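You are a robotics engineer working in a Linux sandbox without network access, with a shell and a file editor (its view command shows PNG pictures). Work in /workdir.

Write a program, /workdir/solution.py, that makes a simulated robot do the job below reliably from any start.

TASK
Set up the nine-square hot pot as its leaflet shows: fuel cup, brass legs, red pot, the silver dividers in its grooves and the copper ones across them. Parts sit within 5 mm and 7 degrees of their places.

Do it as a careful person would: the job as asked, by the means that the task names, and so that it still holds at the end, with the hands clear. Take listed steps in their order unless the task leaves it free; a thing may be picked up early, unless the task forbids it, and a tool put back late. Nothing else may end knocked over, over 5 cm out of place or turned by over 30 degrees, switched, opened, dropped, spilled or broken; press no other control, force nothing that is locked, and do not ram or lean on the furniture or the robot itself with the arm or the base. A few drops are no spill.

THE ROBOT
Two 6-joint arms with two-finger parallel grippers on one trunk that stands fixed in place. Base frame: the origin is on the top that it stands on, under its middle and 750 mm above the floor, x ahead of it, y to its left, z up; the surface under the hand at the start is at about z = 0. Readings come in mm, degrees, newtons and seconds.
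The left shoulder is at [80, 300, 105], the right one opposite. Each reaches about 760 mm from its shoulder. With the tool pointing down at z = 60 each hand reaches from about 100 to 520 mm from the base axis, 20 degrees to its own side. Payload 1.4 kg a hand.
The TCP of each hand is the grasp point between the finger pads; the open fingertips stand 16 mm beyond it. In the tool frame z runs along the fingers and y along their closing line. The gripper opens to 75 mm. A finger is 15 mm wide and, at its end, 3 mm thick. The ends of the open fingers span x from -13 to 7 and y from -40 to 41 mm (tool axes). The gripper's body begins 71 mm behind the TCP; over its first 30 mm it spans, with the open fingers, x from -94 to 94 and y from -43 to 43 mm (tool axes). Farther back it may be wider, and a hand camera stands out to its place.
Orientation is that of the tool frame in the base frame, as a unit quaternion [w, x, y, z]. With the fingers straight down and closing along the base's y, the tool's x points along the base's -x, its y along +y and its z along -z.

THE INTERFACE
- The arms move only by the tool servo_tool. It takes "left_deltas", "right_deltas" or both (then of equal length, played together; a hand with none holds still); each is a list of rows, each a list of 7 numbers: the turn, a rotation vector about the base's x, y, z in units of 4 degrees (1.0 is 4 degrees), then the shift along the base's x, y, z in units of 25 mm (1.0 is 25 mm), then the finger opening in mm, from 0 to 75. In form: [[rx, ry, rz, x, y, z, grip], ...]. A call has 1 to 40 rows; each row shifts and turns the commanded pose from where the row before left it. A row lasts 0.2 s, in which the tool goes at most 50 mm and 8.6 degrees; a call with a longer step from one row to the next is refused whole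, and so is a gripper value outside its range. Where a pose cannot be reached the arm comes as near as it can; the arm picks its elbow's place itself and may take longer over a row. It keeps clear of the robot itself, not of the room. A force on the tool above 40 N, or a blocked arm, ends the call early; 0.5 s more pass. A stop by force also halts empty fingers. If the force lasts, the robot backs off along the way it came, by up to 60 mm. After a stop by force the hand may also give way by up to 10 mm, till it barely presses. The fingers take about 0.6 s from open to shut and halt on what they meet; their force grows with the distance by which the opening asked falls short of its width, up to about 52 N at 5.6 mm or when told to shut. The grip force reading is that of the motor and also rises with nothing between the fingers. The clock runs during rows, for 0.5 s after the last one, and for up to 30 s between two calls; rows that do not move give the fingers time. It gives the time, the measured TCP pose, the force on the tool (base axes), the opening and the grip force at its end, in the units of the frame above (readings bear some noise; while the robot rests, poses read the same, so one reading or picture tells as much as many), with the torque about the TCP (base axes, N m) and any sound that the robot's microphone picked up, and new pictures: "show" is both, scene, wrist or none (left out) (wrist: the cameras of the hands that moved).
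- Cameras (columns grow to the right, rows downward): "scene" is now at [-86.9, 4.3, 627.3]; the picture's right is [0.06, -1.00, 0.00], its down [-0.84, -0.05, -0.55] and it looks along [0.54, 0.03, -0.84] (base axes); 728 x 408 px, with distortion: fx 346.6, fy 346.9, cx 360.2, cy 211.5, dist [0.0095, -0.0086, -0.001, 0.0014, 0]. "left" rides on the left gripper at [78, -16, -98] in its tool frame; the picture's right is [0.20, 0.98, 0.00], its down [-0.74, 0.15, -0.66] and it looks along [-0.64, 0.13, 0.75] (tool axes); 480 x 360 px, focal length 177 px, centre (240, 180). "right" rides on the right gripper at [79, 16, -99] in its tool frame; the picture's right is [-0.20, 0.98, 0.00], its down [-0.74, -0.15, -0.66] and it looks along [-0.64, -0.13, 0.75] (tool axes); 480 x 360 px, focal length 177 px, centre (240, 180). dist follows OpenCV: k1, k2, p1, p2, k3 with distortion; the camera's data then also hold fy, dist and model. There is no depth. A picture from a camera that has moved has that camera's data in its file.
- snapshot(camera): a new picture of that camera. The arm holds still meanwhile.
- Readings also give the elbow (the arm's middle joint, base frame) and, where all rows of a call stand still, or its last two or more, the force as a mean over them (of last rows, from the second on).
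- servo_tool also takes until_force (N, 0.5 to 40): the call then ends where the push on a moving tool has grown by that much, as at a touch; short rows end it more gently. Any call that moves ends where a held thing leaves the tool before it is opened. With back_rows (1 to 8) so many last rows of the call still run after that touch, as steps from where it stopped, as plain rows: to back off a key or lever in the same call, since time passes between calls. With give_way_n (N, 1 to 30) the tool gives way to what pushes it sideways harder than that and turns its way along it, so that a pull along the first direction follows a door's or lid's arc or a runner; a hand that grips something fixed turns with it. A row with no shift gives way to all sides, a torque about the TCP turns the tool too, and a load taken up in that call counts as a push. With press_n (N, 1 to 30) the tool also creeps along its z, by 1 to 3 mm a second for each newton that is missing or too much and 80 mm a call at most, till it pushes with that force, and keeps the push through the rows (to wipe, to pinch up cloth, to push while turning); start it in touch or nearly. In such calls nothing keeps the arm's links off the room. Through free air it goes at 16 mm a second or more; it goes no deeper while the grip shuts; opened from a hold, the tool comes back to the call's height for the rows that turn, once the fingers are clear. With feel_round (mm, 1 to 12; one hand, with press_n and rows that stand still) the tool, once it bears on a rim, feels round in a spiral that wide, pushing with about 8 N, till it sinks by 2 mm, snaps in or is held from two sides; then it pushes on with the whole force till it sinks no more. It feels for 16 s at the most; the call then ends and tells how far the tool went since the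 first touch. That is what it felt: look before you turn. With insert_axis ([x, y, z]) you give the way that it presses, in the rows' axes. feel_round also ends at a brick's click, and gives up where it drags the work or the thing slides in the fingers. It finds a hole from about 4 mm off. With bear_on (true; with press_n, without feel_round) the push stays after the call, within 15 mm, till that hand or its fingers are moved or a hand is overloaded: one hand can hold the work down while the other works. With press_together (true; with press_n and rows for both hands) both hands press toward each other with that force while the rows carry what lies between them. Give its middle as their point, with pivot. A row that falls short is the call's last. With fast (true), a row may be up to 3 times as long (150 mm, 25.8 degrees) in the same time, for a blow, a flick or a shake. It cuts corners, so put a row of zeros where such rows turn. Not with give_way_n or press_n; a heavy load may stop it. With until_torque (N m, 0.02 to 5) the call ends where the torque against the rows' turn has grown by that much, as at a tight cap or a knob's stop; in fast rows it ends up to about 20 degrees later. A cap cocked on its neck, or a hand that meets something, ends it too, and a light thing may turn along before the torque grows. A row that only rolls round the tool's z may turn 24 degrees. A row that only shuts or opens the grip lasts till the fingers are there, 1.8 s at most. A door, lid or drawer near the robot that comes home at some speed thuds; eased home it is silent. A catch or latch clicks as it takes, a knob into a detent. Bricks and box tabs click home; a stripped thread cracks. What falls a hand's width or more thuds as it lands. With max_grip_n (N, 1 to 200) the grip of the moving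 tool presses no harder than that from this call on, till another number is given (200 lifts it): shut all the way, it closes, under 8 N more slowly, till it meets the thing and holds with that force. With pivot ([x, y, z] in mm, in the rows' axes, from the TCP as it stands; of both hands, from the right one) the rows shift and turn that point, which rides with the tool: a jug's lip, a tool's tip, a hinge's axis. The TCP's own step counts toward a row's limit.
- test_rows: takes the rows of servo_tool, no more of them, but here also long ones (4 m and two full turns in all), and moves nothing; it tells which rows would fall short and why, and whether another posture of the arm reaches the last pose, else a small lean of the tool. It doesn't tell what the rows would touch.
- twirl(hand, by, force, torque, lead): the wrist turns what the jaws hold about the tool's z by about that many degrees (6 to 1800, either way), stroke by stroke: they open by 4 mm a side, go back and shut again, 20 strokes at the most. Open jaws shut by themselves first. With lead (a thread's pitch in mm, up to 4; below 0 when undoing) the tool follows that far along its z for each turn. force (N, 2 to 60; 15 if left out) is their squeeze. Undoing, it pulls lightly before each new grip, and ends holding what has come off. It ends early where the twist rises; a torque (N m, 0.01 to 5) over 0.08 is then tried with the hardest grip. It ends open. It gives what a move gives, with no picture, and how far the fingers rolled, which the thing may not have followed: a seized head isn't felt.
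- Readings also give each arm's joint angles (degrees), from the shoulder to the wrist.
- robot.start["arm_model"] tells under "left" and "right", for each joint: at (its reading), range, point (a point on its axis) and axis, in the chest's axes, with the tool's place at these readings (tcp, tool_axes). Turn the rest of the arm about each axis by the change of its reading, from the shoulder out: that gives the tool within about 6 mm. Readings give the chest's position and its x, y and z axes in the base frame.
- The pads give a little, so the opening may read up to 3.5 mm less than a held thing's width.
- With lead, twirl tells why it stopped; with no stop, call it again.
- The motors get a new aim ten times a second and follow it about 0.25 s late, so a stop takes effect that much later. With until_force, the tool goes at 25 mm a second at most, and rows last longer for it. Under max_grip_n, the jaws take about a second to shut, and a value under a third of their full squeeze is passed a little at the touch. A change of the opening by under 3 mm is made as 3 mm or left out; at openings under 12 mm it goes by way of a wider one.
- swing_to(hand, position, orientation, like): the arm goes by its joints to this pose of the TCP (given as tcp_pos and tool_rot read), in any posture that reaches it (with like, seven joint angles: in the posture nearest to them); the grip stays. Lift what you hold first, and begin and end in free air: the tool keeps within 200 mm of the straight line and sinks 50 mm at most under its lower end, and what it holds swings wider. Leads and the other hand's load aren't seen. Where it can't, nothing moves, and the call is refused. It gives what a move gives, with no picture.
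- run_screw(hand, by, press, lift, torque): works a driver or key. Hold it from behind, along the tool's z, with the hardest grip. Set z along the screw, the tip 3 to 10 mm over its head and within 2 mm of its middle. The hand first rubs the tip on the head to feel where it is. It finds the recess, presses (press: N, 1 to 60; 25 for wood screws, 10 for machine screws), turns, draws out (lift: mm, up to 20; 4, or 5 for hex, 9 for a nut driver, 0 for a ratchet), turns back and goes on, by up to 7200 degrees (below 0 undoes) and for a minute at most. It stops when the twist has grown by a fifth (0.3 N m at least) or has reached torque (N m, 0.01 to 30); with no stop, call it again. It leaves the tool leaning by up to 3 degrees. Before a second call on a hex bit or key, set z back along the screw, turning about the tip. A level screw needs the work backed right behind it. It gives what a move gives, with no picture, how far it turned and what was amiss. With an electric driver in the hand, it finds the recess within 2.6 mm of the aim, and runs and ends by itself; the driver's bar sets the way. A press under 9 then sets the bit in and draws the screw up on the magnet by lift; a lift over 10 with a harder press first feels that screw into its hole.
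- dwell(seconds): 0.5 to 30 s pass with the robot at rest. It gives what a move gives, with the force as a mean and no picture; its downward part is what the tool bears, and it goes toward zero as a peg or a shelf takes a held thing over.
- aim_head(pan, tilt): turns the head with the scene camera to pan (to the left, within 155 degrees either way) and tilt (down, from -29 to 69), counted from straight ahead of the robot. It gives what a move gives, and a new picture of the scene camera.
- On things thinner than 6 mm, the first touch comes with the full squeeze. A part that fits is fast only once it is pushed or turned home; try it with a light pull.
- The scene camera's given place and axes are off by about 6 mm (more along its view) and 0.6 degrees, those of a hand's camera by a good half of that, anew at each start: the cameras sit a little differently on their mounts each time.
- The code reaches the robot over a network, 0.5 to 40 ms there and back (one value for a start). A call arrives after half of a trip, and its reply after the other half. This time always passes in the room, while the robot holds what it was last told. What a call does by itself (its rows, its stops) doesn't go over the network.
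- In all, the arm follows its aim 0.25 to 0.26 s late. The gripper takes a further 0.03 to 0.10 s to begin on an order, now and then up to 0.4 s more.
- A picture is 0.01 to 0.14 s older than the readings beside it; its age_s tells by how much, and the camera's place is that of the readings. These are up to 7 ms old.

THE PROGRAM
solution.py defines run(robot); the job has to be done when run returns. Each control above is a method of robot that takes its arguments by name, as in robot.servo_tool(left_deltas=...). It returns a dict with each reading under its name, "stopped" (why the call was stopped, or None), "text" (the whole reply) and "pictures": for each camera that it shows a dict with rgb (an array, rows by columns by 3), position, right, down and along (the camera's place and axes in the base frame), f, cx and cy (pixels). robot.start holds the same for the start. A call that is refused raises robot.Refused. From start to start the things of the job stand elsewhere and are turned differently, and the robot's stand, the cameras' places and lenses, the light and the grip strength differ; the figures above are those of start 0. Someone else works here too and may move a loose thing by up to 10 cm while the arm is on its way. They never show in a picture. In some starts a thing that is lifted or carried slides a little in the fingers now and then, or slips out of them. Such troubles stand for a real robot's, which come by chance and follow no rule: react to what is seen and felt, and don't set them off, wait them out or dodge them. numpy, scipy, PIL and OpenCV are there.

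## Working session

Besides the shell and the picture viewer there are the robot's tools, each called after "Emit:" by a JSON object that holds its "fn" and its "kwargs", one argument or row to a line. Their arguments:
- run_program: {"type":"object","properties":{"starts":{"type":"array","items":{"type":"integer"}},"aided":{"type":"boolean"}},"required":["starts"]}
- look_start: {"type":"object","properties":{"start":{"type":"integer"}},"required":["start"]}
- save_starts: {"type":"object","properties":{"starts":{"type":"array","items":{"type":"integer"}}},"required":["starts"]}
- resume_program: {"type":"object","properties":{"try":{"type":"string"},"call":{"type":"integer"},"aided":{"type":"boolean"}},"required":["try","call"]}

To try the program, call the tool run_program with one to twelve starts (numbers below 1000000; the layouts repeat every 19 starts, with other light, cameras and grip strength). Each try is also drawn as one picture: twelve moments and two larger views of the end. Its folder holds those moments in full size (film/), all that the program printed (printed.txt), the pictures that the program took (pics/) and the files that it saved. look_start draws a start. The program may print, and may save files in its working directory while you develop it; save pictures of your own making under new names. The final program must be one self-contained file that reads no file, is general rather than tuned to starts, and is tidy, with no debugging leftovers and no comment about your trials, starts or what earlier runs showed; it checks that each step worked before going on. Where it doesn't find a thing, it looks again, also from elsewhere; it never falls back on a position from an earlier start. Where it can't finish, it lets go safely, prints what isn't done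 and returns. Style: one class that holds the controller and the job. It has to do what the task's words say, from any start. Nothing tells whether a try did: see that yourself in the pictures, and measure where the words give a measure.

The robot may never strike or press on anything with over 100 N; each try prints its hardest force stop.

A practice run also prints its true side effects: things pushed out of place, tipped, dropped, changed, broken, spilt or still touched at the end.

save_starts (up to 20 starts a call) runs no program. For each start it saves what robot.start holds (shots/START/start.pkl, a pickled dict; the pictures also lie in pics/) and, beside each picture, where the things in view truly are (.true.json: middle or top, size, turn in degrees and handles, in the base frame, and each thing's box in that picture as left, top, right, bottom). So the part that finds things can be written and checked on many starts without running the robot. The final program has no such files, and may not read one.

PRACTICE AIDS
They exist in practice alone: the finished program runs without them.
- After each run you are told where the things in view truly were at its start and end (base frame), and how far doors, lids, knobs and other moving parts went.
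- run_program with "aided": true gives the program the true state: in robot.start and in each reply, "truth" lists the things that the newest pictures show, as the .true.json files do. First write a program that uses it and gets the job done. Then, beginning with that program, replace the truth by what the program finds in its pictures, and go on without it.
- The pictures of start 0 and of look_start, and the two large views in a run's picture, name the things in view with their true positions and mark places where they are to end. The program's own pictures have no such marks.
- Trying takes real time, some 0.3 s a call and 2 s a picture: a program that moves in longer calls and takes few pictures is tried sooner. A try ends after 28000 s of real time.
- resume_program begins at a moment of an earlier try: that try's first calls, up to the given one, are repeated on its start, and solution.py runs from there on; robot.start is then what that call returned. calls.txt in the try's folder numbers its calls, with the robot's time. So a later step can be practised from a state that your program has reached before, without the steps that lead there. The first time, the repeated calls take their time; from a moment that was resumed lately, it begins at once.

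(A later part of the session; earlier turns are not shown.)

```bash
cd /workdir && sed -n 1,470p src/p3.py
```

```text
    def clearance(self, hand, path, opening, other_arm=(), load=None, skip=(), leeway=0):
        """The gap between an arm with its load (kind, pose in the hand) and all else, along a path.

        With leeway, the arm counts as that much slimmer, though less so at the thin fingertips.
        """
        carried = hand_balls(hand, opening)
        if load:
            points = apply(load[1], SHAPES[load[0]].edges[::2].mean(1))
            carried = np.r_[carried, np.c_[points, np.zeros(len(points))]]
        balls = np.array([self.arm_balls(hand, q, carried) for q in path])
        centres, radii, count = balls[..., :3], balls[..., 3], len(carried)
        x, y, z = centres.transpose(2, 0, 1)
        back, left, right = self.bounds
        gap = np.minimum.reduce([z, (back - x) * 0.9 + z * 0.43,
                                 np.maximum(z - CLUTTER, np.minimum(left - y, y - right))])
        others = np.array([*MAST, *other_arm])
        apart = cdist(centres.reshape(-1, 3), others[:, :3]) - others[:, 3] - 6
        gap = np.minimum(gap, apart.min(1).reshape(gap.shape))
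        own = np.linalg.norm(centres[:, :count, None] - centres[:, None, count:count + 4], axis=3)
        gap[:, :count] = np.minimum(gap[:, :count], own.min(2) - radii[0, count])
        for name in self.things():
            if name not in skip and hand not in self.ancestors(name):
                model, points = SHAPES[kind_of(name)], apply(invert(self.where(name)), centres)
                near = np.linalg.norm(points - model.centre, axis=2) - radii < model.radius + 25
                depth = np.tensordot(points[near], model.planes[..., :3], (1, 2)) + model.planes[..., 3]
                gap[near] = np.minimum(gap[near], depth.max(2).min(1))
        return np.delete(gap - radii + np.minimum(leeway, 2 + radii / 2), count, 1).min(1)

    def load_of(self, hand):
        name = self.held[hand]
        return name and (kind_of(name), self.local(name))

    def nearest(self, hand, T):
        """Joint readings that put the tool at or near T, leaning it if the joint limits demand it."""
        for _ in range(20):
            q = self.motors(hand, T)
            q += max(0, LOW[2] + 2.5 - q[2]) * np.array([0, -0.49, 1, -0.51, 0, 0])
            allowed = np.clip(q, LOW + 2.5, HIGH - 2.5)
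            if np.abs(q - allowed).max() < 0.1:
                break
            T = np.c_[self.tool_at(hand, allowed)[:, :3], T[:, 3]]
        return allowed

    def straight(self, hand, A, B):
        twist = difference(A, B)
        count = math.ceil(max(size(twist)[0] / 10, size(twist)[1] / 3, 1))
        return [self.nearest(hand, displaced(A, twist * t)) for t in np.linspace(0, 1, count + 1)]

    def swing(self, hand, a, b):
        """A path between joint readings that keeps to an even height and keeps the load upright."""
        A, B = self.tool_at(hand, a), self.tool_at(hand, b)
        up = self.local(self.held[hand])[:3, 2] if self.held[hand] else None
        count = math.ceil(max(size(difference(A, B))[0] / 14, np.abs(b - a).max() / 4, 1))
        path = []
        for t in np.linspace(0, 1, count + 1):
            T, blend = self.tool_at(hand, a + t * (b - a)), A + t * (B - A)
            T[2, 3] = blend[2, 3]
            if up is not None:
                T = displaced(T, [0, 0, 0, *np.cross(T[:3, :3] @ up, blend[:3, :3] @ up)])
            path.append(self.nearest(hand, T))
        return path

    def route(self, hand, T, opening):
        """A path to T that passes well over all things: up, across and down."""
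        start, best = self.tool_at(hand, joints(hand, self.goal[hand])), (-np.inf, None)
        for height, inward in itertools.product(range(0, 301, 30), (0, 70, -30)):
            if 0 < height < min(start[2, 3], T[2, 3]):
                continue
            ups = []
            for end in (start, T):
                toward = np.r_[[60, 300 * SIDE[hand]] - end[:2, 3], 0]
                high = raised(end, max(0, height - end[2, 3]))
                aside = pose(*toward * inward / np.linalg.norm(toward)) @ high
                ups.append(self.straight(hand, end, high) + self.straight(hand, high, aside) if inward > 0
                           else self.straight(hand, end, aside))
            path = ups[0] + self.swing(hand, ups[0][-1], ups[1][-1]) + ups[1][::-1]
            gap = self.clearance(hand, path, opening, self.balls_now(OTHER[hand]), self.load_of(hand))
            places = np.array([forward(hand, q)[:3, 3] for q in path])
            near_ends = [gap[i] - 2 + 0.15 * np.linalg.norm(places - places[i], axis=1) for i in (0, -1)]
            slack = (gap - np.minimum(22, np.minimum(*near_ends))).min() - 25 * cramped(path)
            if slack >= 0:
                return path
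            if slack > best[0] and gap.min() > min(-2 * min(self.fumbles, 3), gap[0] - 3, gap[-1] - 3):
                best = slack, path
        if best[1] is None:
            raise RuntimeError(f'the {hand} arm has no clear way')
        return best[1]

    def strain(self, hand, T, rise, leeway=0):
        """The cost, as to the joint limits, of bringing the tool to T and straight up from there.

        With leeway, the limits may make the tool lean a little.
        """
        spare = room(self.motors(hand, T))
        if spare > 3:
            spare = min(spare, room(self.motors(hand, raised(T, rise))))
        cost = tightness(spare, 3, 14)
        if leeway and -15 < spare <= 3:
            low, high = (max(size(difference(end, self.tool_at(hand, self.nearest(hand, end)))))
                         for end in (T, raised(T, rise)))
            cost = 13 + tightness(0.8 * leeway - max(2 * low, high), 0, 5)
        tried = sum(side == hand and np.less(size(difference(T, tool)), 22).all() for side, tool in self.failures)
        return cost + 8 * tried

    def crowding(self, hand, T, opening, leeway, skip=()):
        """The cost, as to the things around, of bringing the open hand down and to T along its fingers."""
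        path = [self.nearest(hand, backed(T, distance)) for distance in (0, 15, 40, STAND_OFF)]
        if path[-1][2] < LOW[2] + 8:
            return np.inf
        path += [self.nearest(hand, raised(backed(T, distance), 45)) for distance in (0, STAND_OFF)]
        return tightness(self.clearance(hand, path, opening, skip=skip, leeway=leeway).min(), 2, 10)

    def open_seats(self, kind):
        taken = [seat for name, seat in self.seated.items() if kind_of(name) == kind]
        return [seat for seat in range(len(KINDS[kind].seats)) if seat not in taken]

    def plan_seating(self, hand, kind, seat, grasp, leeway):
        """The best way for a hand to fill a seat with a part in that grasp, or None."""
        if grasp.seating == np.inf:
            return None
        spec, options = KINDS[kind], []
        for turn in spec.turns:
            place = spec.seats[seat] @ pose(yaw=turn)
            T = self.where(spec.base) @ place @ grasp.pose
            options.append(Record(hand=hand, name=self.held[hand], spec=spec, seat=seat, place=place, tool=T,
                                  cost=grasp.seating + self.turn_costs.get((kind, turn), 0)
                                  + self.strain(hand, T, spec.hover, leeway)))
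        skip = self.held.values() if self.holder() else self.loose
        return cheapest(options, lambda plan: self.crowding(hand, plan.tool, grasp.opening, leeway, skip))

    def weigh_turns(self):
        """The copper dividers leave the least choice of grasps, so the pot is turned to suit them."""
        hand = 'left' if self.where('rack')[1, 3] > self.where('plate')[1, 3] else 'right'
        pot, copper = KINDS['pot'], KINDS['copper']
        central = [grasp for grasp in copper.grasps if abs(grasp.pose[0, 3]) < 5 and grasp.seating < 6]
        for turn in pot.turns:
            base = self.where('plate') @ pot.seats[0] @ pose(yaw=turn)
            self.turn_costs['pot', turn] = sum(
                min(20, *(grasp.seating + self.strain(hand, base @ seat @ grasp.pose, copper.hover)
                          for grasp in central)) for seat in copper.seats)

    def ways_to_fill(self, kind, seat):
        """What it costs each hand to fill a seat from each grasp, with as little leeway as will do."""
        for leeway in range(2 * np.clip(self.fumbles - 1, 0, 3), 7, 2):
            plans = {hand: [self.plan_seating(hand, kind, seat, grasp, leeway) for grasp in KINDS[kind].grasps]
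                     for hand in SIDE}
            costs = {hand: np.array([plan.cost if plan else np.inf for plan in plans[hand]]) for hand in SIDE}
            least = min(map(np.min, costs.values()))
            if least < np.inf:
                break
        return Record(seat=seat, leeway=leeway, costs=costs, least=least)

    def with_hand_over(self, kind, costs):
        """The same costs, if the part may change hands once more on its way."""
        grasps, result = KINDS[kind].grasps, dict(costs)
        for hand in SIDE:
            onward = costs[OTHER[hand]] + [grasp.cost for grasp in grasps]
            useful = np.flatnonzero(onward < np.inf)
            useful = self.random.permutation(useful)[:160]
            if len(useful):
                gaps = gaps_between(hand, grasps, [grasps[i] for i in useful])
                passed = HAND_OVER_COST + (tightness(gaps, 5, 22) + onward[useful]).min(1)
                result[hand] = np.minimum(costs[hand], passed)
        return result

    def present_grasp(self, hand):
        return changed(self.grasp[hand], pose=invert(self.local(self.held[hand])))

    def plan_as_held(self, hand, kind, ways):
        """How to seat the held part, or None; a grasp that was fit for it gets more leeway once it has slid."""
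        grasp = self.present_grasp(hand)
        was_fit = self.plan_seating(hand, kind, ways.seat, changed(grasp, pose=grasp.first), ways.leeway + 1)
        return self.plan_seating(hand, kind, ways.seat, grasp, ways.leeway + (5 if was_fit else 1))

    def plan_pick(self, names, costs, tight):
        """The best hand, part and grasp for picking up one of some like parts, or None.

        In a tight spot, the fingers open only just enough, and they may lean or brush what is near.
        """
        spec = KINDS[kind_of(names[0])]
        grasps = [changed(grasp, opening=grasp.width + 7) if tight else grasp for grasp in spec.grasps]
        options = [Record(hand=hand, name=name, grasp=grasp, tool=self.where(name) @ grasp.pose,
                          cost=grasp.cost + cost)
                   for name in names for hand in SIDE for grasp, cost in zip(grasps, costs[hand]) if cost < np.inf]
        leeway, weight, flattest, rise = (7, 3, 0.2, spec.sunk + 3) if tight else (0, 1, -0.2, spec.sunk + 25)

        def effort(plan):
            cost = self.strain(plan.hand, plan.tool, rise, leeway) if plan.tool[2, 2] < flattest else np.inf
            if cost < np.inf:
                cost += weight * self.crowding(plan.hand, plan.tool, plan.grasp.opening, leeway)
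            return cost

        return cheapest(options, effort)

    def plan_hand_over(self, giver, costs):
        """The best grasp and meeting place for the other hand to take the held part, or None."""
        taker, name = OTHER[giver], self.held[giver]
        grasps = KINDS[kind_of(name)].grasps
        gaps = gaps_between(giver, [self.present_grasp(giver)], grasps)[0]
        options = [Record(hand=taker, name=name, grasp=grasp, tool=None, cost=grasp.cost + cost)
                   for grasp, cost in zip(grasps, costs[taker] + tightness(gaps, 2, 22))]

        def effort(plan):
            plan.meeting = self.plan_meeting(name, {giver: self.present_grasp(giver), taker: plan.grasp})
            return plan.meeting.cost if plan.meeting else np.inf

        return cheapest(sorted(options, key=lambda plan: plan.cost)[:12], effort)

    def plan_meeting(self, name, grasps):
        """A pose for a part at which both hands reach it in their grasps, or None."""
        left, right = grasps['left'].pose, grasps['right'].pose
        across = backed(left, 100)[:3, 3] - backed(right, 100)[:3, 3]
        ahead = np.cross(across, -left[:3, 2] - right[:3, 2]) + 1e-6
        axes = [axis / np.linalg.norm(axis) for axis in (ahead, across, np.cross(ahead, across))]
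        back = invert(from_axes((left + right)[:3, 3] / 2, axes))
        options = []
        for values in self.random.uniform((180, -170, 110, -35, -100, -30), (420, 170, 300, 35, 40, 30), (500, 6)):
            place = pose(*values) @ back
            if kind_of(name) == 'pot':
                place = pose(*place[:3, 3], yaw=math.degrees(math.atan2(place[1, 0], place[0, 0])))
            spare = min(room(joints(hand, backed(place @ grasps[hand].pose, distance)))
                        for hand in SIDE for distance in (0, STAND_OFF))
            options.append(Record(place=place, cost=tightness(spare, 7, 22) + (1 - place[2, 2]) / 2))

        def effort(meeting):
            q = {hand: self.motors(hand, meeting.place @ grasps[hand].pose) for hand in SIDE}
            arms = [self.arm_balls(hand, q[hand], hand_balls(hand, grasps[hand].opening)) for hand in SIDE]
            around = min(self.clearance(hand, [q[hand]], 50, load=(kind_of(name), invert(grasps[hand].pose)),
                                        skip=[name])[0] for hand in SIDE)
            upper, whole = [arm[GRIPPER_BALLS:] for arm in arms], arms[::-1]
            apart = min((cdist(a[:, :3], b[:, :3]) - a[:, 3:] - b[:, 3]).min() for a, b in zip(upper, whole))
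            return tightness(around, 15, 35) + tightness(apart, 8, 25)

        return cheapest(options, effort)

    def plan_taking(self, kind, ways):
        """The next grasp on the way to filling a seat: a pick, or a hand-over if a part is held."""
        giver = self.holder()
        waiting = [name for name in self.things() if kind_of(name) == kind and name not in self.seated]
        fallen = [name for name in waiting if name in self.loose]
        for names, tight in [(fallen, False)] * bool(fallen) + [(waiting, False), (waiting, True)]:
            costs, enough = ways.costs, ways.least + HAND_OVER_COST + 2
            for _ in range(4):
                plan = self.plan_hand_over(giver, costs) if giver else self.plan_pick(names, costs, tight)
                if plan and (giver or plan.cost < enough):
                    return plan
                costs, enough = self.with_hand_over(kind, costs), np.inf
        raise RuntimeError(f'no hand can bring the {kind} to its place')

    def plan_shove(self, name):
        """The best way for a fingertip to drag or push a fallen part into the open, or None."""
        T, (spots, normals) = self.where(name), KINDS[kind_of(name)].wrapping
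        points, normals = apply(T, spots), normals @ T[:3, :3].T
        heights = cv2.dilate(self.relief(skip=name), np.ones((3, 3)))
        nearby, options = cv2.blur(heights, (25, 25)), []
        for way in circle(SHOVE, 0, 16)[1:]:
            blocked = sum(np.maximum(sample(ground, cells(points + share * way)) - points[:, 2], 0).mean()
                          for ground, share in ((heights, 0.3), (heights, 0.6), (heights, 1), (nearby, 1)))
            for spot in points[(normals[:, 2] > 0.8) | (normals @ way < -0.7 * SHOVE)]:
                cost = 5 * blocked + (np.linalg.norm((spot - points.mean(0))[:2]) - spot[2]) / 8
                options += [Record(hand=hand, way=way, cost=cost + tilt / 15,
                                   tool=backed(pose(*spot - way / 4, yaw, -tilt) @ DOWN, FINGERTIP))
                            for hand in SIDE for yaw in range(-135, 136, 45) for tilt in (0, 35)]
        return cheapest(options, lambda plan: sum(
            self.strain(plan.hand, tool, 30) + self.crowding(plan.hand, tool, 0, 4, [name])
            for tool in (plan.tool, pose(*plan.way) @ plan.tool)))

    def holder(self):
        return next((hand for hand in SIDE if self.held[hand]), None)

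    # ---- moving

    def play(self, hand, poses, rest=2, **options):
        """Sends the tool through poses, given as they are read, and lets it come to rest."""
        twists = []
        for twist in map(difference, [self.goal[hand]] + poses, poses):
            count = 1 + int(max(np.divide(size(twist), LONGEST_ROW)))
            twists += [twist / count] * count
        twists += [np.zeros(6)] * rest
        rows = [[*np.r_[np.degrees(t[3:]) / 4, t[:3] / 25].tolist(), float(self.opening[hand])] for t in twists]
        before = self.read_pose(hand)
        for first in range(0, len(rows), 40):
            self.reading = self.robot.servo_tool(**{f'{hand}_deltas': rows[first:first + 40]}, **options)
            stop = self.reading['stopped'] or 'out of reach' in self.reading['text'] and 'out of reach'
            if stop:
                break
        self.forget_play(hand, *size(difference(before, self.read_pose(hand))))
        self.goal[hand] = poses[-1] if poses else self.goal[hand]
        self.command[hand] = functools.reduce(displaced, twists, self.command[hand])
        short, askew = size(difference(self.read_pose(hand), self.goal[hand]))
        if stop or short > 25 or askew > 8:
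            self.goal[hand] = self.command[hand] = self.read_pose(hand)
            raise RuntimeError(f'the {hand} arm stopped short: {stop or "held back"}')
        if any(map(self.emptied, SIDE)):
            raise RuntimeError('a part has slipped out')

    def emptied(self, hand):
        return self.held[hand] is not None and self.read_width(hand) < 0.5 * self.grasp[hand].width

    def forget_play(self, hand, distance, angle):
        """The further an arm has moved, the less is known of the play in its joints."""
        kept, slot = math.exp(-distance / 120 - angle / 40) * 0.9, self.frames[hand].slot
        self.state[slot] *= kept
        self.covariance[slot] *= kept
        self.covariance[:, slot] *= kept
        self.loosen(hand, ARM_PLAY * math.sqrt(1 - kept ** 2))
        self.loosen(f'{hand} joints', np.full(6, math.radians(0.04) * math.sqrt(distance / 300)))

    def follow(self, hand, path, pace):
        """Runs along joint readings, easing in and out, at the most pace mm in a row."""
        poses = [self.goal[hand]] + [forward(hand, q) for q in path]
        path = np.array([joints(hand, poses[0])] + path)
        steps = [size(difference(a, b)) for a, b in zip(poses, poses[1:])]
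        effort = np.cumsum([0] + [max(mm / pace, angle / min(8, pace / 4), 1e-6) for mm, angle in steps])
        t = np.linspace(0, 1, math.ceil(1.5 * effort[-1]) + 1)[1:]
        timed = np.transpose([np.interp(effort[-1] * t * t * (3 - 2 * t), effort, q) for q in path.T])
        self.play(hand, [forward(hand, q) for q in timed])

    def move(self, hand, T, pace=15):
        self.follow(hand, self.straight(hand, self.tool_at(hand, joints(hand, self.goal[hand])), T), pace)

    def travel(self, hand, T):
        if not self.laden(hand):
            self.goal[hand] = self.command[hand]
        path = self.route(hand, T, self.read_width(hand) if self.held[hand] else self.opening[hand])
        self.follow(hand, path, 28 if self.held[hand] else 44)

    def laden(self, hand):
        return self.held[hand] is not None and KINDS[kind_of(self.held[hand])].heavy

    def trim(self, hand, tolerance=0.6):
        """Makes up for the distance by which the soft arm has come to rest off its goal."""
        goal = self.goal[hand]
        for _ in range(3):
            error = difference(self.read_pose(hand), goal)
            near = np.linalg.norm(error[:3] * [1, 1, 0.5]) < tolerance and size(error)[1] < 0.7 * tolerance
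            if near or size(difference(self.read_pose(hand), self.command[hand]))[1] > 2.8 + 3 * self.laden(hand):
                return
            self.goal[hand] = displaced(goal, -0.8 * error)
            self.play(hand, [goal])

    def unload(self, hand):
        """Lets the seat take a part's weight, so that the arm doesn't spring when the fingers open."""
        T = self.where(hand)
        self.attach(f'{hand} sag', f'{hand} joints', pose(), np.zeros(6))
        self.goal[hand] = self.command[hand]
        self.move(hand, T, 4)

    def grip(self, hand, opening, **options):
        self.opening[hand] = opening
        self.play(hand, [], rest=5, **options)

    def park(self, *hands):
        for hand in hands:
            T = raised(self.tool_at(hand, PARKED), 100 if self.held[hand] else 0)
            if np.abs(self.read_joints(hand) - self.nearest(hand, T)).max() > 8:
                self.travel(hand, T)

    # ---- finding things

    def gaze(self, hand, point, roll=0, lean=0, tilt=28):
        """Points a hand's camera, or the free hand's, at a place from a safe height, and takes a picture."""
        hand = OTHER[hand] if self.held[hand] else hand
        azimuth = math.degrees(math.atan2(point[1] - 300 * SIDE[hand], point[0] - 60))
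        self.park(OTHER[hand])
        for share, distance in itertools.product((1, 0.7, 0.4, 0), (150, 185, 220)):
            T = (pose(*point, yaw=azimuth, pitch=(28 - tilt) * share - 28, roll=lean * share)
                 @ pose(z=distance, yaw=roll * share) @ DOWN)
            q = self.nearest(hand, T)
            if size(difference(T, self.tool_at(hand, q)))[1] < 12 and self.clearance(hand, [q], 75)[0] > 30:
                break
        self.travel(hand, T)
        return self.snapshot(hand)

    def views_of_table(self):
        """Pictures from more and more places: the head's first, then the hands'."""
        self.park(*SIDE)
        yield self.snapshot('scene')
        for pan in (20, -20, 0):
            yield self.aim_head(pan, HEAD_TILT)
        for hand, x, y in itertools.product(SIDE, (250, 420), (50, 280)):
            if not self.held[hand]:
                yield self.gaze(hand, (x, y * SIDE[hand], 70))

    def find(self, names):
        views = self.views_of_table()
        while names:
            view = next(views, None)
            if view is None:
                raise RuntimeError(f'the {names[0]} is nowhere to be seen')
            names = [name for name in names if not self.adopt(view, self.search(view, name))]

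    def check_mount(self, hand):
        """Finds how a hand's camera sits on its mount from where it sees the fingers."""
        good = 0
        for opening in (75, 36, 55, 20, 66, 45):
            self.grip(hand, opening)
            before = self.memory()
            result = self.fit(self.snapshot(hand), hand, 4, gripper_shape(hand, self.read_width(hand)).edges)
            if result.share < 0.75 or result.surprise > 4:
                self.recall(before)
            good += result.share >= 0.75 and result.surprise <= 4
            if good == 2:
                return

    def survey(self):
        """Finds the things, and learns each arm's errors by looking at them from several sides."""
        for hand in SIDE:
            T = self.where(hand)
            self.move(hand, raised(T, max(0, 185 - T[2, 3])), 25)
        for hand in SIDE:
            self.park(hand)
            self.check_mount(hand)
        self.aim_head(0, HEAD_TILT)
        self.find(list(LOOKS))
        self.fence()
        for hand, own in (('right', 'rack'), ('left', 'pot')):
            for name, roll, lean in (('plate', 0, 0), ('plate', 70, 12), ('plate', -70, -12), (own, 0, 0)):
                view = self.gaze(hand, self.where(name)[:3, 3] + [0, 0, 25 if name == 'plate' else 55], roll, lean)
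                if self.see(view, name):
                    for other in LOOKS:
                        if other != name:
                            self.see(view, other)
        self.weigh_turns()
        self.surveyed = True

    def fence(self, old=(0, 0, 0)):
        """Beyond the job's things the table isn't known to be free: behind, to the left and right."""
        points = np.concatenate([apply(self.where(name), SHAPES[kind_of(name)].edges[:, 0])
                                 for name in self.things() if name not in self.held.values()])
        bounds = points[:, 0].max() + 12, points[:, 1].max() + 45, points[:, 1].min() - 45
        self.bounds = max(bounds[0], old[0]), max(bounds[1], old[1]), min(bounds[2], old[2])

    def locate(self, view, name):
        """Measures a thing anew, as far as it is in sight; tells if it is about where it was.

        A turned pot or a shifted rack still fits in part, so such fits have to beat those of other guesses.
        """
        if not self.in_sight(view, name):
            return True
        T, trials = self.where(name), [self.trial(view, name)]
        doubtful = not self.convincing(view, trials[0], CLEAR_FIT)
        if doubtful or name == 'pot':
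            trials.append(self.trial(view, name, NUDGED, cost=MOVE_COST))
            trials += [self.trial(view, name, NUDGED, start=self.local(name) @ pose(yaw=yaw), cost=MOVE_COST)
                       for yaw in (14, -14) if name in ('plate', 'pot')]
        if doubtful and name == 'rack':
            trials.append(self.search(view, name))
        return self.adopt(view, *trials) and max(size(difference(T, self.where(name)))) < 25

    def lose(self, name):
        """Notes that a part is no longer where it was."""
        self.lost[name] = self.where(name)
        self.seated.pop(name, None)
        self.loose.discard(name)
        self.attach(name, None, NOWHERE, STANDING)

    def seat_under(self, name, ray=np.zeros(3)):
        """The seat that a part is found to sit in, with the exact place there; or None.

        Along its own length, and along the ray on which it was seen, its place is known less well.
        """
        spec = KINDS[kind_of(name)]
        middle = pose(*spec.shape.centre)
        found = self.where(name) @ middle
        for (seat, place), turn in itertools.product(enumerate(spec.seats), spec.turns):
            place = place @ pose(yaw=turn)
            error = difference(self.where(spec.base) @ place @ middle, found)
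            for axis in (ray, found[:3, 0]):
                error[:3] -= 0.5 * axis * (axis @ error[:3])
```

```bash
cd /workdir && sed -n 471,940p src/p3.py
```

```text
            if size(error)[0] < 4.5 and np.degrees(np.abs(error[3:])).max() < 5.5:
                return seat, place
        return None

    def sits(self, view, name):
        """Measures a seated part with an open mind; tells if it is in its seat, as far as it shows."""
        if not self.in_sight(view, name):
            return True
        before, centre = self.memory(), SHAPES[kind_of(name)].centre
        ray = apply(self.where(name), centre) - self.where(f'{view.camera} camera')[:3, 3]
        seat = (self.see(view, name, UNSEATED, pose(*centre), reach=4)
                and self.seat_under(name, ray / np.linalg.norm(ray)))
        self.recall(before)
        return bool(seat)

    def inspect(self):
        """Looks at what has been built, for parts that have left their seats and aren't locked in by others."""
        built = set(map(kind_of, self.seated))
        base = 'pot' if 'pot' in built else 'plate'
        free = {'cup', 'leg'} if base == 'plate' else {'pot', 'copper' if 'copper' in built else 'silver'}
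        top = self.where(base)[:3, 3] + [0, 0, 60]
        view = self.gaze('left' if top[1] > 0 else 'right', top, 20)
        if self.locate(view, base):
            for name in list(self.seated):
                if kind_of(name) in free and not self.sits(view, name):
                    self.lose(name)

    def review(self):
        """With the arms out of the way, checks where the things are, and finds those that have moved."""
        self.park(*SIDE)
        view = self.snapshot('scene')
        moved = [name for name in LOOKS if self.frames[name].parent is None and name not in self.lost
                 and not self.locate(view, name)]
        for name in KINDS.keys() & moved:
            self.lose(name)
        if moved or self.lost:
            for name in list(self.lost):
                if not self.stands_free(view, name):
                    self.hunt(name)
                del self.lost[name]
            self.find([name for name in moved if name not in KINDS])
            self.fence(self.bounds)
            self.weigh_turns()
            self.park(*SIDE)
            view = self.snapshot('scene')
        self.backdrop = Record(image=view.image, places={name: self.where(name) for name in self.things()})

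    # ---- finding a part that has fallen

    def stands_free(self, view, name):
        """Whether a lost cup or pot is found upright on the bare table."""
        heights, before = self.relief(), self.memory()
        if name in LOOKS and self.adopt(view, self.search(view, name)):
            if not sample(heights, cells(apply(self.where(name), KINDS[name].wrapping[0]))).any():
                return True
        self.recall(before)
        return False

    def clue(self, view, name):
        """What a picture tells of a lost part: how its edges and its pixels speak for or against it."""
        kind, camera = kind_of(name), self.where(f'{view.camera} camera')
        back, lines = invert(camera), edge_maps(view, thin=True)
        telling = np.zeros_like(lines[0])
        if kind in TINTS:
            telling += np.maximum(0.4 * metal_map(view.rgb, kind), -0.1) - 0.6 * view.colours['blue']

        def blank(image, points):
            if apply(back, points)[:, 2].min() > 20:
                cv2.fillConvexPoly(image, cv2.convexHull(project(view, apply(back, points)).round().astype('i4')), 0)

        known, free, still = np.zeros_like(lines), np.ones_like(telling), 0
        for other in self.things():
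            T = self.where(other)
            if kind_of(other) == kind:
                blank(telling, apply(T, SHAPES[kind].edges[:, 0]))
            ends = project(view, apply(back @ T, self.visible(view, other, self.things())[0]))
            for (a, b), direction in zip(ends.round().astype(int).tolist(), directions(ends)):
                for near in (direction - 1, direction, direction - 7):
                    cv2.line(known[near], a, b, 1, 2)
        for hand in SIDE:
            if hand == view.camera:
                for finger in gripper_shape(hand, self.read_width(hand)).solids[1:]:
                    blank(free, apply(self.where(hand), finger))
            else:
                for ball in self.balls_now(hand):
                    blank(free, ball[:3] + circle(1.2 * ball[3] + 8, 0, 12) @ back[:3, :3])
        if view.camera == 'scene' and self.backdrop:
            change = np.linalg.norm(cv2.GaussianBlur(view.image - self.backdrop.image, (0, 0), 0.8), axis=2)
            change = np.clip(change / (2.5 * view.floor) - 1, -1, 1)
            blank(change, apply(self.backdrop.places[name], SHAPES[kind].edges[:, 0]))
            telling += change
            still = np.clip(-cv2.dilate(change, np.ones((5, 5))), 0, 1)
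        lines *= (1 - 0.7 * known) * (1 - still)
        usual, edges = blurred(lines, 10), {}
        for blur in (1, 2, 4):
            unusual = np.minimum(2.5 * blur * (blurred(lines, blur) - usual), 0.8)
            edges[blur] = (unusual - 0.15 / blur - 0.3 * still) * free
        return Record(view=view, camera=camera, edges=edges, telling=telling * free,
                      skyline=skyline(self.relief(), camera[:3, 3]))

    def relief(self, skip=None):
        """A map of the height of the known things over the table."""
        heights = np.zeros((700, 400), 'f4')
        solids = [apply(self.where(name), points) for name in self.things() if name not in (skip, *self.held.values())
                  for points in SHAPES[kind_of(name)].solids]
        for points in sorted(solids, key=lambda points: points[:, 2].max()):
            outline = cv2.convexHull(cells(points).round().astype('i4'))
            cv2.fillConvexPoly(heights, outline, max(0, points[:, 2].max()))
        return heights

    def resting_poses(self, name, heights, count=60000):
        """Random poses in which a lost part lies on the table or on the things near where it was."""
        spec, random = KINDS[kind_of(name)], self.random
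        centre = spec.shape.centre
        poses = np.array([pose(roll=roll) for roll in (0, 90, 90, 180, 270, 270)])[random.integers(6, size=count)]
        poses = jostled(poses, centre, 0, random.uniform(-np.pi, np.pi, (count, 1)) * [0, 0, 1])
        shifts = random.normal(size=(count, 3)) * random.choice([50, 130], (count, 1))
        tilts = random.normal(size=(count, 3)) * random.choice([0, 0, 0.15, 0.3, 0.6], (count, 1)) * [1, 1, 0]
        poses = jostled(poses, centre, apply(self.lost[name], centre) - centre + shifts, tilts)
        points = apply_each(poses, spec.wrapping[0])
        depths = np.sort(sample(heights, cells(points)) - points[..., 2])
        rise = depths[np.arange(count), random.choice([-1, -15], count)]
        poses[:, 2, 3] += np.maximum(rise, -points[..., 2].min(1))
        return poses

    def snug_poses(self, name):
        """The poses in which a lost part would be where it was, in a seat, or in a slot of the rack."""
        spec = KINDS[kind_of(name)]
        poses = [self.lost[name]] + ([self.backdrop.places[name]] if self.backdrop else [])
        poses += [self.where(spec.base) @ seat @ pose(yaw=turn) for seat in spec.seats for turn in spec.turns]
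        return np.array(poses + [self.where('rack') @ pose(x, y, 8) for x in range(-60, 61, 10)
                                 for y in sorted({y for _, y in RACKED.values()})])

    def best_guess(self, name, clues, refuted):
        """The pose at which a lost part rests on something and best explains the pictures."""
        spec, heights, random = KINDS[kind_of(name)], self.relief(), self.random
        model, low, high = spec.shape, cv2.erode(heights, np.ones((5, 5))), cv2.dilate(heights, np.ones((7, 7)))
        twins = [apply(self.where(other), model.centre) for other in self.things()
                 if kind_of(other) == kind_of(name)]

        def merit(poses, blur):
            points = apply_each(poses, thinned(model.edges, 50)[:, 0])
            centres = apply_each(poses, model.centre[None])[:, 0]
            sunk = (sample(low, cells(points)) - points[..., 2]).max(1)
            afloat = np.maximum(points[..., 2] - sample(high, cells(points)) - 1.5, 0)
            inward = np.maximum((centres[:, None] - points) @ circle(1, 0, 8).T - 2, 0)
            unsteady = (inward + 2 * afloat[..., None]).min(1).max(1)
            far = np.linalg.norm((centres - self.lost[name][:3, 3])[:, :2], axis=1)
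            score = resemblance(clues, kind_of(name), poses, blur) - 0.004 * np.maximum(far - 70, 0)
            score -= 0.1 * (cdist(centres, np.reshape(refuted, (-1, 3))) < 40).sum(1)
            score -= (cdist(centres, twins) < 8).any(1)
            return score - 0.02 * (np.clip(sunk - 1, 0, 20) + np.minimum(unsteady, 30)) / blur ** 0.5

        def merits(poses, blur):
            return np.concatenate([merit(chunk, blur) for chunk in np.array_split(poses, len(poses) // 500 + 1)])

        poses, snug = self.resting_poses(name, low), self.snug_poses(name)
        for keep, blur, step in ((600, 4, 9), (400, 4, 6), (300, 2, 5), (200, 2, 4), (120, 2, 3), (80, 2, 2),
                                 (60, 1, 2), (40, 1, 1.5), (25, 1, 1), (15, 1, 0.7), (8, 1, 0.5)):
            poses = np.r_[poses, snug]
            poses = poses[np.argsort(-merits(poses, blur))[:keep]]
            for _ in range(3):
                tries = np.repeat(poses, 24, 0)
                for axis in range(3):
                    tries[axis + 1::24] = jostled(poses, model.centre, 0, np.pi * poses[:, :3, axis])
                steps = step * random.normal(size=(2, len(tries), 3)) * (random.random((2, len(tries), 3)) < 0.55)
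                steps[:, ::24] = 0
                tries = jostled(tries, model.centre, steps[0], steps[1] * 1.5 / model.radius)
                poses = tries[merits(tries, blur).reshape(-1, 24).argmax(1) + 24 * np.arange(len(poses))]
        return poses[merits(poses, 1).argmax()]

    def hunt(self, name):
        """Looks for a lost part from more and more sides, until two pictures agree on where it is."""
        centre, refuted, sightings = SHAPES[kind_of(name)].centre, [], []
        self.park(*SIDE)
        clues = [self.clue(self.snapshot('scene'), name)]
        T = self.best_guess(name, clues, refuted)
        for *aim, turn in ((0, 0, -15, 0), (75, 25, 10, 0), (-75, -25, 10, 0), (0, 0, 28, 1), (40, -25, -5, 0),
                           (-40, 25, -5, 0), (60, 15, 15, 1), (-60, -15, 15, 1)):
            point = np.clip(apply(T, centre), (150, -560, 30), (540, 560, 200))
            hand = 'left' if (point[1] > 0) != (turn and abs(point[1]) < 120) else 'right'
            view = self.gaze(hand, point, *aim)
            for other in LOOKS:
                self.see(view, other, reach=5)
            before = self.memory()
            for other in self.things():
                if self.frames[other].parent == 'rack':
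                    self.see(view, other, JOLTED, reach=5)
            clues.append(self.clue(view, name))
            self.recall(before)
            T = self.best_guess(name, clues, refuted)
            self.attach(name, None, T, np.zeros(6))
            if self.see(view, name, UNSETTLED / 2, pose(*centre), reach=2):
                sightings.append(apply(self.where(name), centre))
                if len(clues) > 3 and (cdist(sightings[-1:], sightings) < 8).sum() > 1:
                    break
            else:
                refuted.append(apply(T, centre))
            self.attach(name, None, NOWHERE, STANDING)
        else:
            self.attach(name, None, self.lost[name], STANDING)
            if not self.seat_under(name):
                self.attach(name, None, NOWHERE, STANDING)
                raise RuntimeError(f'the {name} is nowhere to be seen')
            print(f'The {name} was felt to go in, but does not show in the pictures.')
        found = self.seat_under(name)
        if found and found[0] in self.open_seats(kind_of(name)):
            self.note_seated(name, *found)
        else:
            self.loose.add(name)

    # ---- the steps of the job

    def see_held(self, view, hand):
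        """Measures how the part lies in the hand: as before, slid down, shifted or turned. Tells if it shows.

        All pictures show it alike and share their errors, so they are not added up.
        """
        name, grasp = self.held[hand], self.grasp[hand]
        if not self.in_sight(view, name):
            return False

        def trial(G, scale, cost):
            return self.trial(view, name, grasp.slide * [scale, 1, scale, 1, scale, 1], G, 8 * scale + 4,
                              invert(G), cost)

        up = self.where(hand)[2, :3] * [1, 0, 1]
        trials = [trial(grasp.pose, 1, 0), trial(grasp.pose, 4, 4)]
        trials += [trial(grasp.first @ pose(*drop * up), 1, 1.8) for drop in range(0, 25, 6)]
        if not any(self.convincing(view, match, CLEAR_FIT) for match in trials):
            trials += [trial(grasp.pose @ pose(pitch=turn), 4, MOVE_COST) for turn in (-60, -40, -20, 20, 40, 60)]
        best = self.adopt(view, *trials)
        if not best:
            raise RuntimeError(f'the {name} is not seen in the hand')
        if best is not trials[0]:
            self.grasp[hand] = self.present_grasp(hand)
        if size(difference(grasp.pose, self.grasp[hand].pose))[1] > 12:
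            raise RuntimeError(f'the {name} has turned in the fingers')
        return True

    def take(self, plan):
        """Takes a part, from where it stands or lies or from the other hand."""
        hand, name, grasp, spec = plan.hand, plan.name, plan.grasp, KINDS[kind_of(plan.name)]
        giver, racked = self.holder(), self.frames[name].parent == 'rack'
        self.park(hand if giver else OTHER[hand])
        if giver:
            self.travel(giver, plan.meeting.place @ invert(self.local(name)))
            if not self.see_held(self.snapshot(giver), giver):
                self.see_held(self.snapshot('scene'), giver)
        self.opening[hand] = grasp.opening
        self.travel(hand, backed(self.where(name) @ grasp.pose, STAND_OFF))
        for distance in (40, 0):
            view = self.snapshot(hand)
            if racked and not self.locate(view, 'rack'):
                raise RuntimeError('the rack is not where it was')
            if not self.locate(view, name):
                if not giver:
                    self.lose(name)
                raise RuntimeError(f'the {name} is not where it was')
            self.move(hand, backed(self.where(name) @ grasp.pose, distance))
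            self.trim(hand, 0.8)
        if grasp.press:
            self.move(hand, backed(self.where(name) @ grasp.pose, -grasp.press), 3)
        self.grip(hand, 0, max_grip_n=spec.squeeze)
        if abs(self.read_width(hand) - grasp.width) > 2 + grasp.width / 20:
            self.grip(hand, grasp.opening)
            self.move(hand, backed(self.where(hand), STAND_OFF))
            if not giver:
                self.lose(name)
            raise RuntimeError(f'the {name} is not between the fingers')
        self.loose.discard(name)
        G = backed(grasp.pose, 1 - grasp.press if grasp.press else 0)
        self.held[hand], self.grasp[hand], self.fumbles = name, changed(grasp, pose=G, first=G), 0
        self.attach(name, hand, invert(G), np.zeros(6))
        self.loosen(name, grasp.slide, G)
        self.loosen(f'{hand} sag', LOAD_SAG * spec.heavy)
        if giver:
            self.release(giver)
            self.park(giver)
        else:
            self.move(hand, raised(self.where(hand), spec.sunk + 20), 8)
            self.trim(hand, 3)
        if racked:
            self.loosen('rack', spread(1, 1, 0, 0, 0, 0.4))
        self.see_held(self.snapshot(hand), hand)

    def shove(self, name):
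        """Drags a fallen part that can't be grasped as it lies, and lets it be looked for anew."""
        self.fumbles = 0
        plan = self.plan = self.plan_shove(name)
        if not plan:
            raise RuntimeError(f'no hand can reach the {name}')
        hand, spot = plan.hand, invert(self.where(name)) @ plan.tool
        self.park(OTHER[hand])
        self.opening[hand] = 0
        self.travel(hand, raised(plan.tool, STAND_OFF))
        self.locate(self.snapshot(hand), name)
        T = self.where(name) @ spot
        self.move(hand, raised(T, 12))
        self.trim(hand, 0.8)
        self.lose(name)
        self.move(hand, raised(T, -6), 3)
        self.move(hand, pose(*plan.way) @ raised(T, -6), 3)
        self.move(hand, pose(*plan.way) @ raised(T, STAND_OFF))
        self.plan = None

    def release(self, hand):
        self.held[hand] = None
        self.grip(hand, self.grasp[hand].opening)
        self.move(hand, backed(self.where(hand), STAND_OFF))

    def tool_for(self, plan, height):
        """The tool's pose at which the held part stands at a height over its seat."""
        return raised(self.where(plan.spec.base) @ plan.place, height) @ invert(self.local(plan.name))

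    def line_up(self, plan):
        hand, spec = plan.hand, plan.spec
        for count in range(4):
            view = self.snapshot(hand)
            self.see_held(view, hand)
            if not self.locate(view, spec.base):
                raise RuntimeError(f'the {spec.base} is not where it was')
            off, askew = size(difference(self.where(hand), self.tool_for(plan, spec.hover)) * [1, 1, .3, 1, 1, 1])
            if count and off < 1.2 and askew < 0.8:
                return
            self.move(hand, self.tool_for(plan, spec.hover))
            self.trim(hand)

    def lower(self, plan):
        """Lowers the held part into its seat, a little at a time; tells at what height it was stopped."""
        hand, spec = plan.hand, plan.spec
        self.move(hand, self.tool_for(plan, spec.entry + 4), 6)
        self.trim(hand)
        free = self.read_push(hand)
        for height in np.linspace(spec.entry - 4, -4, math.ceil(spec.entry / 8) + 1):
            self.move(hand, self.tool_for(plan, height), 3)
            left = self.where(hand)[2, 3] - self.tool_for(plan, 0)[2, 3]
            if left - height > 2.5 and self.read_push(hand) - free > 6:
                return max(left, 0)
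        return 0

    def place(self, plan):
        hand, name, spec = plan.hand, plan.name, plan.spec
        self.travel(hand, self.tool_for(plan, spec.hover + 12))
        exact = plan.place
        for count, (x, y) in enumerate(((0, 0), (0, 0), (2.5, 1), (-2.5, -1), (-1, 2), (1, -2))):
            plan.place = exact @ pose(x, y)
            self.line_up(plan)
            left = self.lower(plan)
            if left < min(5 + 1.5 * count, 0.6 * spec.entry):
                break
            self.move(hand, self.tool_for(plan, spec.hover), 8)
        else:
            raise RuntimeError(f'the {name} does not go in')
        if spec.heavy:
            self.unload(hand)
        else:
            self.move(hand, self.tool_for(plan, left / 2), 3)
        self.note_seated(name, plan.seat, exact)
        self.release(hand)
        view = self.snapshot(hand)
        self.locate(view, spec.base)
        if self.sits(view, name):
            self.see(view, name)
        else:
            self.inspect()

    def note_seated(self, name, seat, place):
        spec = KINDS[kind_of(name)]
        self.seated[name] = seat
        self.attach(name, spec.base, place, spec.play)

    def fill(self, kind):
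        """Brings one part of a kind to the hardest open seat, which the others would only make harder."""
        ways = max((self.ways_to_fill(kind, seat) for seat in self.open_seats(kind)),
                   key=lambda ways: (ways.least < np.inf, ways.leeway, ways.least))
        while ways.seat in self.open_seats(kind):
            hand = self.holder()
            seating = hand and self.plan_as_held(hand, kind, ways)
            self.plan = seating or self.plan_taking(kind, ways)
            (self.place if seating else self.take)(self.plan)
            self.plan = None

    def recover(self):
        """After trouble: waits till all is at rest, notes what has been lost, and gets the hands clear."""
        self.reading = self.robot.dwell(seconds=3)
        for hand in filter(self.emptied, SIDE):
            self.lose(self.held[hand])
            self.held[hand] = self.plan = None
            self.attach(f'{hand} sag', f'{hand} joints', pose(), np.zeros(6))
            self.goal[hand] = self.command[hand]
        if self.plan and self.plan.tool is not None:
            self.failures.append((self.plan.hand, self.plan.tool))
        for name in [] if self.lost else list(self.loose):
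            self.lose(name)
        self.plan = None
        for hand in SIDE:
            q, width = self.read_joints(hand), self.read_width(hand)
            if self.clearance(hand, [q], width, self.balls_now(OTHER[hand]), self.load_of(hand))[0] < 8:
                T = self.where(hand)
                self.move(hand, raised(T, 40) if self.held[hand] else backed(T, 40), 8)
        self.fumbles += 1
        if self.holder() and self.fumbles >= MOST_FUMBLES:
            self.set_down(self.holder())

    def set_down(self, hand):
        """Lets go of the held part on a free spot of the table, where it may topple."""
        name = self.held[hand]
        points = apply(self.where(name), SHAPES[kind_of(name)].edges[:, 0])
        lowered = pose(*-points.mean(0)[:2], -points[:, 2].min()) @ self.where(hand)
        spots = [Record(tool=pose(*spot) @ lowered) for spot in lattice(range(160, 521, 30), range(-420, 421, 30))]
        for spot in spots:
            spot.cost = self.strain(hand, spot.tool, 30)
        spot = cheapest(spots, lambda spot: tightness(self.clearance(
            hand, [self.motors(hand, raised(spot.tool, 9))], 30, load=self.load_of(hand))[0], 5, 9))
        if not spot:
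            raise RuntimeError(f'there is no room to set the {name} down')
        self.travel(hand, raised(spot.tool, 30))
        self.move(hand, spot.tool, 4)
        self.lose(name)
        self.release(hand)
        self.fumbles = 0

    def advance(self):
        """Does the next step of the job; tells if there is none left."""
        if not self.surveyed:
            self.survey()
        if self.fumbles > 1 and self.seated and not self.lost:
            self.inspect()
        self.review()
        kinds, hand = [kind for kind in KINDS if self.open_seats(kind)], self.holder()
        if hand and kind_of(self.held[hand]) != kinds[0]:
            self.set_down(hand)
        elif self.loose and not hand and self.fumbles >= MOST_FUMBLES:
            self.shove(max(self.loose, key=lambda name: self.where(name)[2, 3]))
        elif kinds:
            self.fill(kinds[0])
        else:
            self.inspect()
            self.park(*SIDE)
        return not kinds and not self.lost

    def attempt(self, step):
        """Runs a step; gives its result, or None if it ran into trouble."""
        try:
            return step() or False
        except (RuntimeError, np.linalg.LinAlgError, self.robot.Refused) as trouble:
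            print(f'Trouble: {trouble}.')
            return None

    def run(self):
        troubles = 0
        while troubles < MOST_TROUBLES:
            done = self.attempt(self.advance)
            if done:
                print('The hot pot is set up.')
                return
            if done is None:
                troubles += 1
                self.attempt(self.recover)
        if self.holder():
            self.attempt(lambda: self.set_down(self.holder()))
        self.attempt(lambda: self.park(*SIDE))
        print('Not in place:', ', '.join(name for name in ('cup', 'pot', *RACKED) if name not in self.seated))


def run(robot):
    HotPot(robot).run()
```

```bash
cd /workdir && sed -n 348,380p src/p1.py; cat dev/devlog.py; cat dev/x_drop.py; cat dev/mk.py; cat dev/ed.py
```

```text
    """A tool pose on a part, fingers down; with a tilt above zero the camera dips."""
    return pose(x, y, z, yaw=yaw, pitch=-tilt) @ pose(-4) @ DOWN


def grasp(T, width, opening, slide, cost=0.0, tilt=None, press=0):
    """A way to hold a part: the tool's pose on it, and how the part may slide (in tool axes).

    Only a grasp with a tilt can seat the part. With press, the fingers go on to what it lies on.
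    """
    return Record(pose=T, width=width, opening=opening, slide=spread(*slide), cost=cost, press=press,
                  seating=np.inf if tilt is None else ((tilt - 18) / 12) ** 2)


def face_grasps(thickness, opening, seating, others):
    """Grasps on the faces of a flat part, at spots (x, z, cost) that can seat it and at others."""
    def at(x, z, cost, yaw, tilt, seats):
        return grasp(from_above(x, 0, z, yaw, tilt), thickness, opening, (2, .15, 2, .3, 2.5, .3), cost,
                     tilt if seats and tilt >= -15 else None)

    return ([at(*spot, yaw, tilt, True) for spot in seating for yaw in (0, 180) for tilt in range(-40, 61, 5)]
            + [at(*spot, yaw, tilt, False) for spot in others for yaw in (0, 180) for tilt in range(0, 360, 15)])


def edge_grasps(thickness, width, yaw, spots):
    """Grasps across the width of a flat part that lies on its side."""
    depths = [(20 - thickness / 2, 5, 4), (12 - thickness / 2, 0, 3)]
    return [grasp(pose(x, 0, z, roll=side) @ from_above(0, 0, height, yaw + flip, tilt), width, width + 18,
                  (3, .6, 2, 2, 4, 1.5), cost + extra + (tilt / 15) ** 2, press=press)
            for x, z, cost in spots for side in (90, -90) for flip in (0, 180)
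            for height, press, extra in depths for tilt in (-25, -12, 0, 12, 25, 38)]


def part(model, grasps, heavy=False, **facts):


# ---- development logging
import pickle, traceback, time, builtins
TRACE = []


def EXTRA(J):
    pass



def trace(*a):
    TRACE.append(' '.join(map(str, a)))
    if '!!' in TRACE[-1] or 'STOPPED' in TRACE[-1] or 'Traceback' in TRACE[-1]:
        builtins.print(TRACE[-1])


class Proxy:
    def __init__(s, robot):
        s.r, s.n, s.start, s.Refused, s.calls, s.last = robot, 0, robot.start, robot.Refused, [], None

    def __getattr__(s, name):
        def call(**k):
            s.n += 1
            d = getattr(s.r, name)(**k)
            e = {a: b for a, b in d.items() if a != 'pictures'}
            e['pictures'] = {c: {a: b for a, b in p.items() if a != 'rgb'} for c, p in (d.get('pictures') or {}).items()}
            s.calls.append((s.n, name, k, e))
            s.last = e
            if d.get('stopped'):
                trace(f'   #{s.n} STOPPED {d["stopped"]}')
            return d
        return call


class Dev(HotPot):
    def __init__(s, robot):
        s.log = []
        super().__init__(robot)

    def snapshot(s, camera):
        v = super().snapshot(camera)
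        s.log.append(dict(kind='snap', pic=v.n, camera=camera, before=s.dump(), truth=v.truth))
        return v

    def dump(s):
        return dict(memory=tuple(s.memory()), reading={a: b for a, b in s.reading.items() if a != 'pictures'}, held=dict(s.held),
                    opening=dict(s.opening), seated=dict(s.seated), lost=dict(s.lost), loose=set(s.loose), failures=list(s.failures), grasp=dict(s.grasp), command=dict(s.command), turn_costs=dict(s.turn_costs), shares={k: list(v) for k, v in s.shares.items()}, goal=dict(s.goal), bounds=s.bounds, n=s.robot.n)

    def make_view(s, camera, picture):
        v = super().make_view(camera, picture)
        v.n = s.robot.n
        v.truth = (s.robot.last or {}).get('truth')
        return v

    def fit(s, view, name, *a, **k):
        before = s.dump()
        A = s.where(name)
        r = super().fit(view, name, *a, **k)
        s.log.append(dict(kind='fit', pic=view.n, camera=view.camera, name=name, a=a, k=k, before=before, after=s.dump(), r=vars(r), truth=view.truth))
        d = difference(A, s.where(name))
        trace(f'     #{view.n} {view.camera[0]} {name:9s} ' + ' '.join(f'{a} {b:.2f}' for a, b in vars(r).items() if np.ndim(b) == 0)
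              + f' moved {np.round(d[:3], 1)} {np.round(np.degrees(d[3:]), 1)}')
        return r


def traced(name):
    def method(s, *a, **k):
        def short(x):
            if isinstance(x, Record):
                return f'<{getattr(x, "name", "")} {getattr(x, "hand", "")}>'
            if isinstance(x, np.ndarray):
                return str(np.round(x[:3, 3])) if x.shape == (4, 4) else ''
            return str(x)[:40]
        trace(f'#{s.robot.n} t={s.reading["t"]:.0f} {name}', *map(short, a))
        s.log.append(dict(kind=name, before=s.dump(), a=[x for x in a if not hasattr(x, 'rgb') and not callable(x)]))
        try:
            return getattr(HotPot, name)(s, *a, **k)
        except RuntimeError as e:
            trace(f'#{s.robot.n} ! {name}: {e}')
            raise
    return method


for _name in TRACED:
    if hasattr(HotPot, _name):
        setattr(Dev, _name, traced(_name))


def run(robot):
    np.set_printoptions(precision=1, suppress=True, linewidth=170)
    P = Proxy(robot)
    J = Dev(P)
    try:
        J.run()
        EXTRA(J)
    except Exception:
        trace(traceback.format_exc())
    finally:
        for e in J.log:
            if 'a' in e and e['kind'] != 'fit':
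                e['a'] = [{k: v for k, v in vars(x).items() if k != 'spec'} if isinstance(x, Record) else x for x in e['a']]
        pickle.dump(dict(log=J.log, calls=P.calls, end=J.dump()), open('log.pkl', 'wb'))
        open('trace.txt', 'w').write('\n'.join(TRACE))
        print('cpu', time.process_time(), 'calls', P.n, 't', J.reading['t'])


def report(s, name):
    T = s.where(name)
    c = apply(T, SHAPES[kind_of(name)].centre)
    key = dict(cup='cup', leg='leg', pot='hot pot', silver='silver', copper='copper')[kind_of(name)]
    seen = [t for call in s.robot.calls[-6:] for t in call[3].get('truth') or [] if key in t['name']]
    t = min(seen, key=lambda t: np.linalg.norm(t['centre'] - c)) if seen else {}
    return f"{name} at {c.round()} tilt {math.degrees(math.acos(np.clip(T[2, 2], -1, 1))):.0f} true {t.get('centre')} tilt {t.get('tilt')} {'seated' if name in s.seated else ''}"


_hunt = Dev.hunt
def hunt(s, name):
    t = time.process_time()
    _hunt(s, name)
    trace('!! found', report(s, name), f'cpu {time.process_time() - t:.0f}')
Dev.hunt = hunt
_guess = Dev.best_guess
def best_guess(s, name, clues, refuted):
    before = s.dump()
    T = _guess(s, name, clues, refuted)
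    s.log.append(dict(kind='guess', name=name, before=before, T=T, refuted=list(refuted), clues=[(c.view.n, c.camera) for c in clues], backdrop=s.backdrop and (s.backdrop_n, s.backdrop.places)))
    trace('     guess', apply(T, SHAPES[kind_of(name)].centre).round(), T[2, :3].round(2).tolist())
    return T
Dev.best_guess = best_guess
_review = Dev.review
def review(s):
    _review(s)
    s.backdrop_n = max(c[0] for c in s.robot.calls if 'scene' in c[3]['pictures'])
Dev.review = review
DROP = dict(cup=.15, leg=.2, pot=.12, silver=.3, copper=.35)
_travel = Dev.travel
def travel(s, hand, T):
    if not hasattr(s, 'dropped'):
        s.dropped = set(); s.rnd = np.random.default_rng(int(abs(s.robot.start['left_tcp_pos'][0] * 10 + s.robot.start['right_tcp_pos'][1] * 1000)))
    name = s.held[hand]
    if name and name not in s.dropped:
        s.dropped.add(name)
        if s.rnd.random() < DROP[kind_of(name)]:
            path = s.route(hand, T, s.read_width(hand))
            s.follow(hand, path[:max(2, int(len(path) * s.rnd.uniform(.1, .95)))], 28)
            trace('!! DROP', name, s.where(name)[:3, 3].round())
            s.opening[hand] = s.grasp[hand].width + 8
            s.play(hand, [displaced(s.goal[hand], np.r_[s.rnd.normal(size=2) * 4 * k, 0, 0, 0, 0]) for k in (1, 2)], rest=3)
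            s.grip(hand, 0)
    _travel(s, hand, T)
Dev.travel = travel
import sys
t=''.join(open(f'/workdir/src/p{i}.py').read() for i in (1,2,3))
if 'dev' in sys.argv:
    t+="\nTRACED='survey inspect find take place line_up lower recover review hunt lose release set_down shove'.split()\n"+open('/workdir/dev/devlog.py').read()
    for a in sys.argv[2:]: t+='\n'+open(a).read()
open('/workdir/solution.py','w').write(t)
compile(t,'solution.py','exec');print(len(t.splitlines()),'lines')
class F:
    def __init__(s,p): s.p='/workdir/src/'+p;s.t=open(s.p).read()
    def rep(s,x,y,n=1):
        assert s.t.count(x)==n,(s.t.count(x),x);s.t=s.t.replace(x,y);return s
    def cut(s,a,b,y):
        i=s.t.index(a);j=s.t.index(b,i+1) if b else len(s.t);s.t=s.t[:i]+y+s.t[j:];return s
    def __enter__(s): return s
    def __exit__(s,e,*a):
        if e is None: open(s.p,'w').write(s.t)
```

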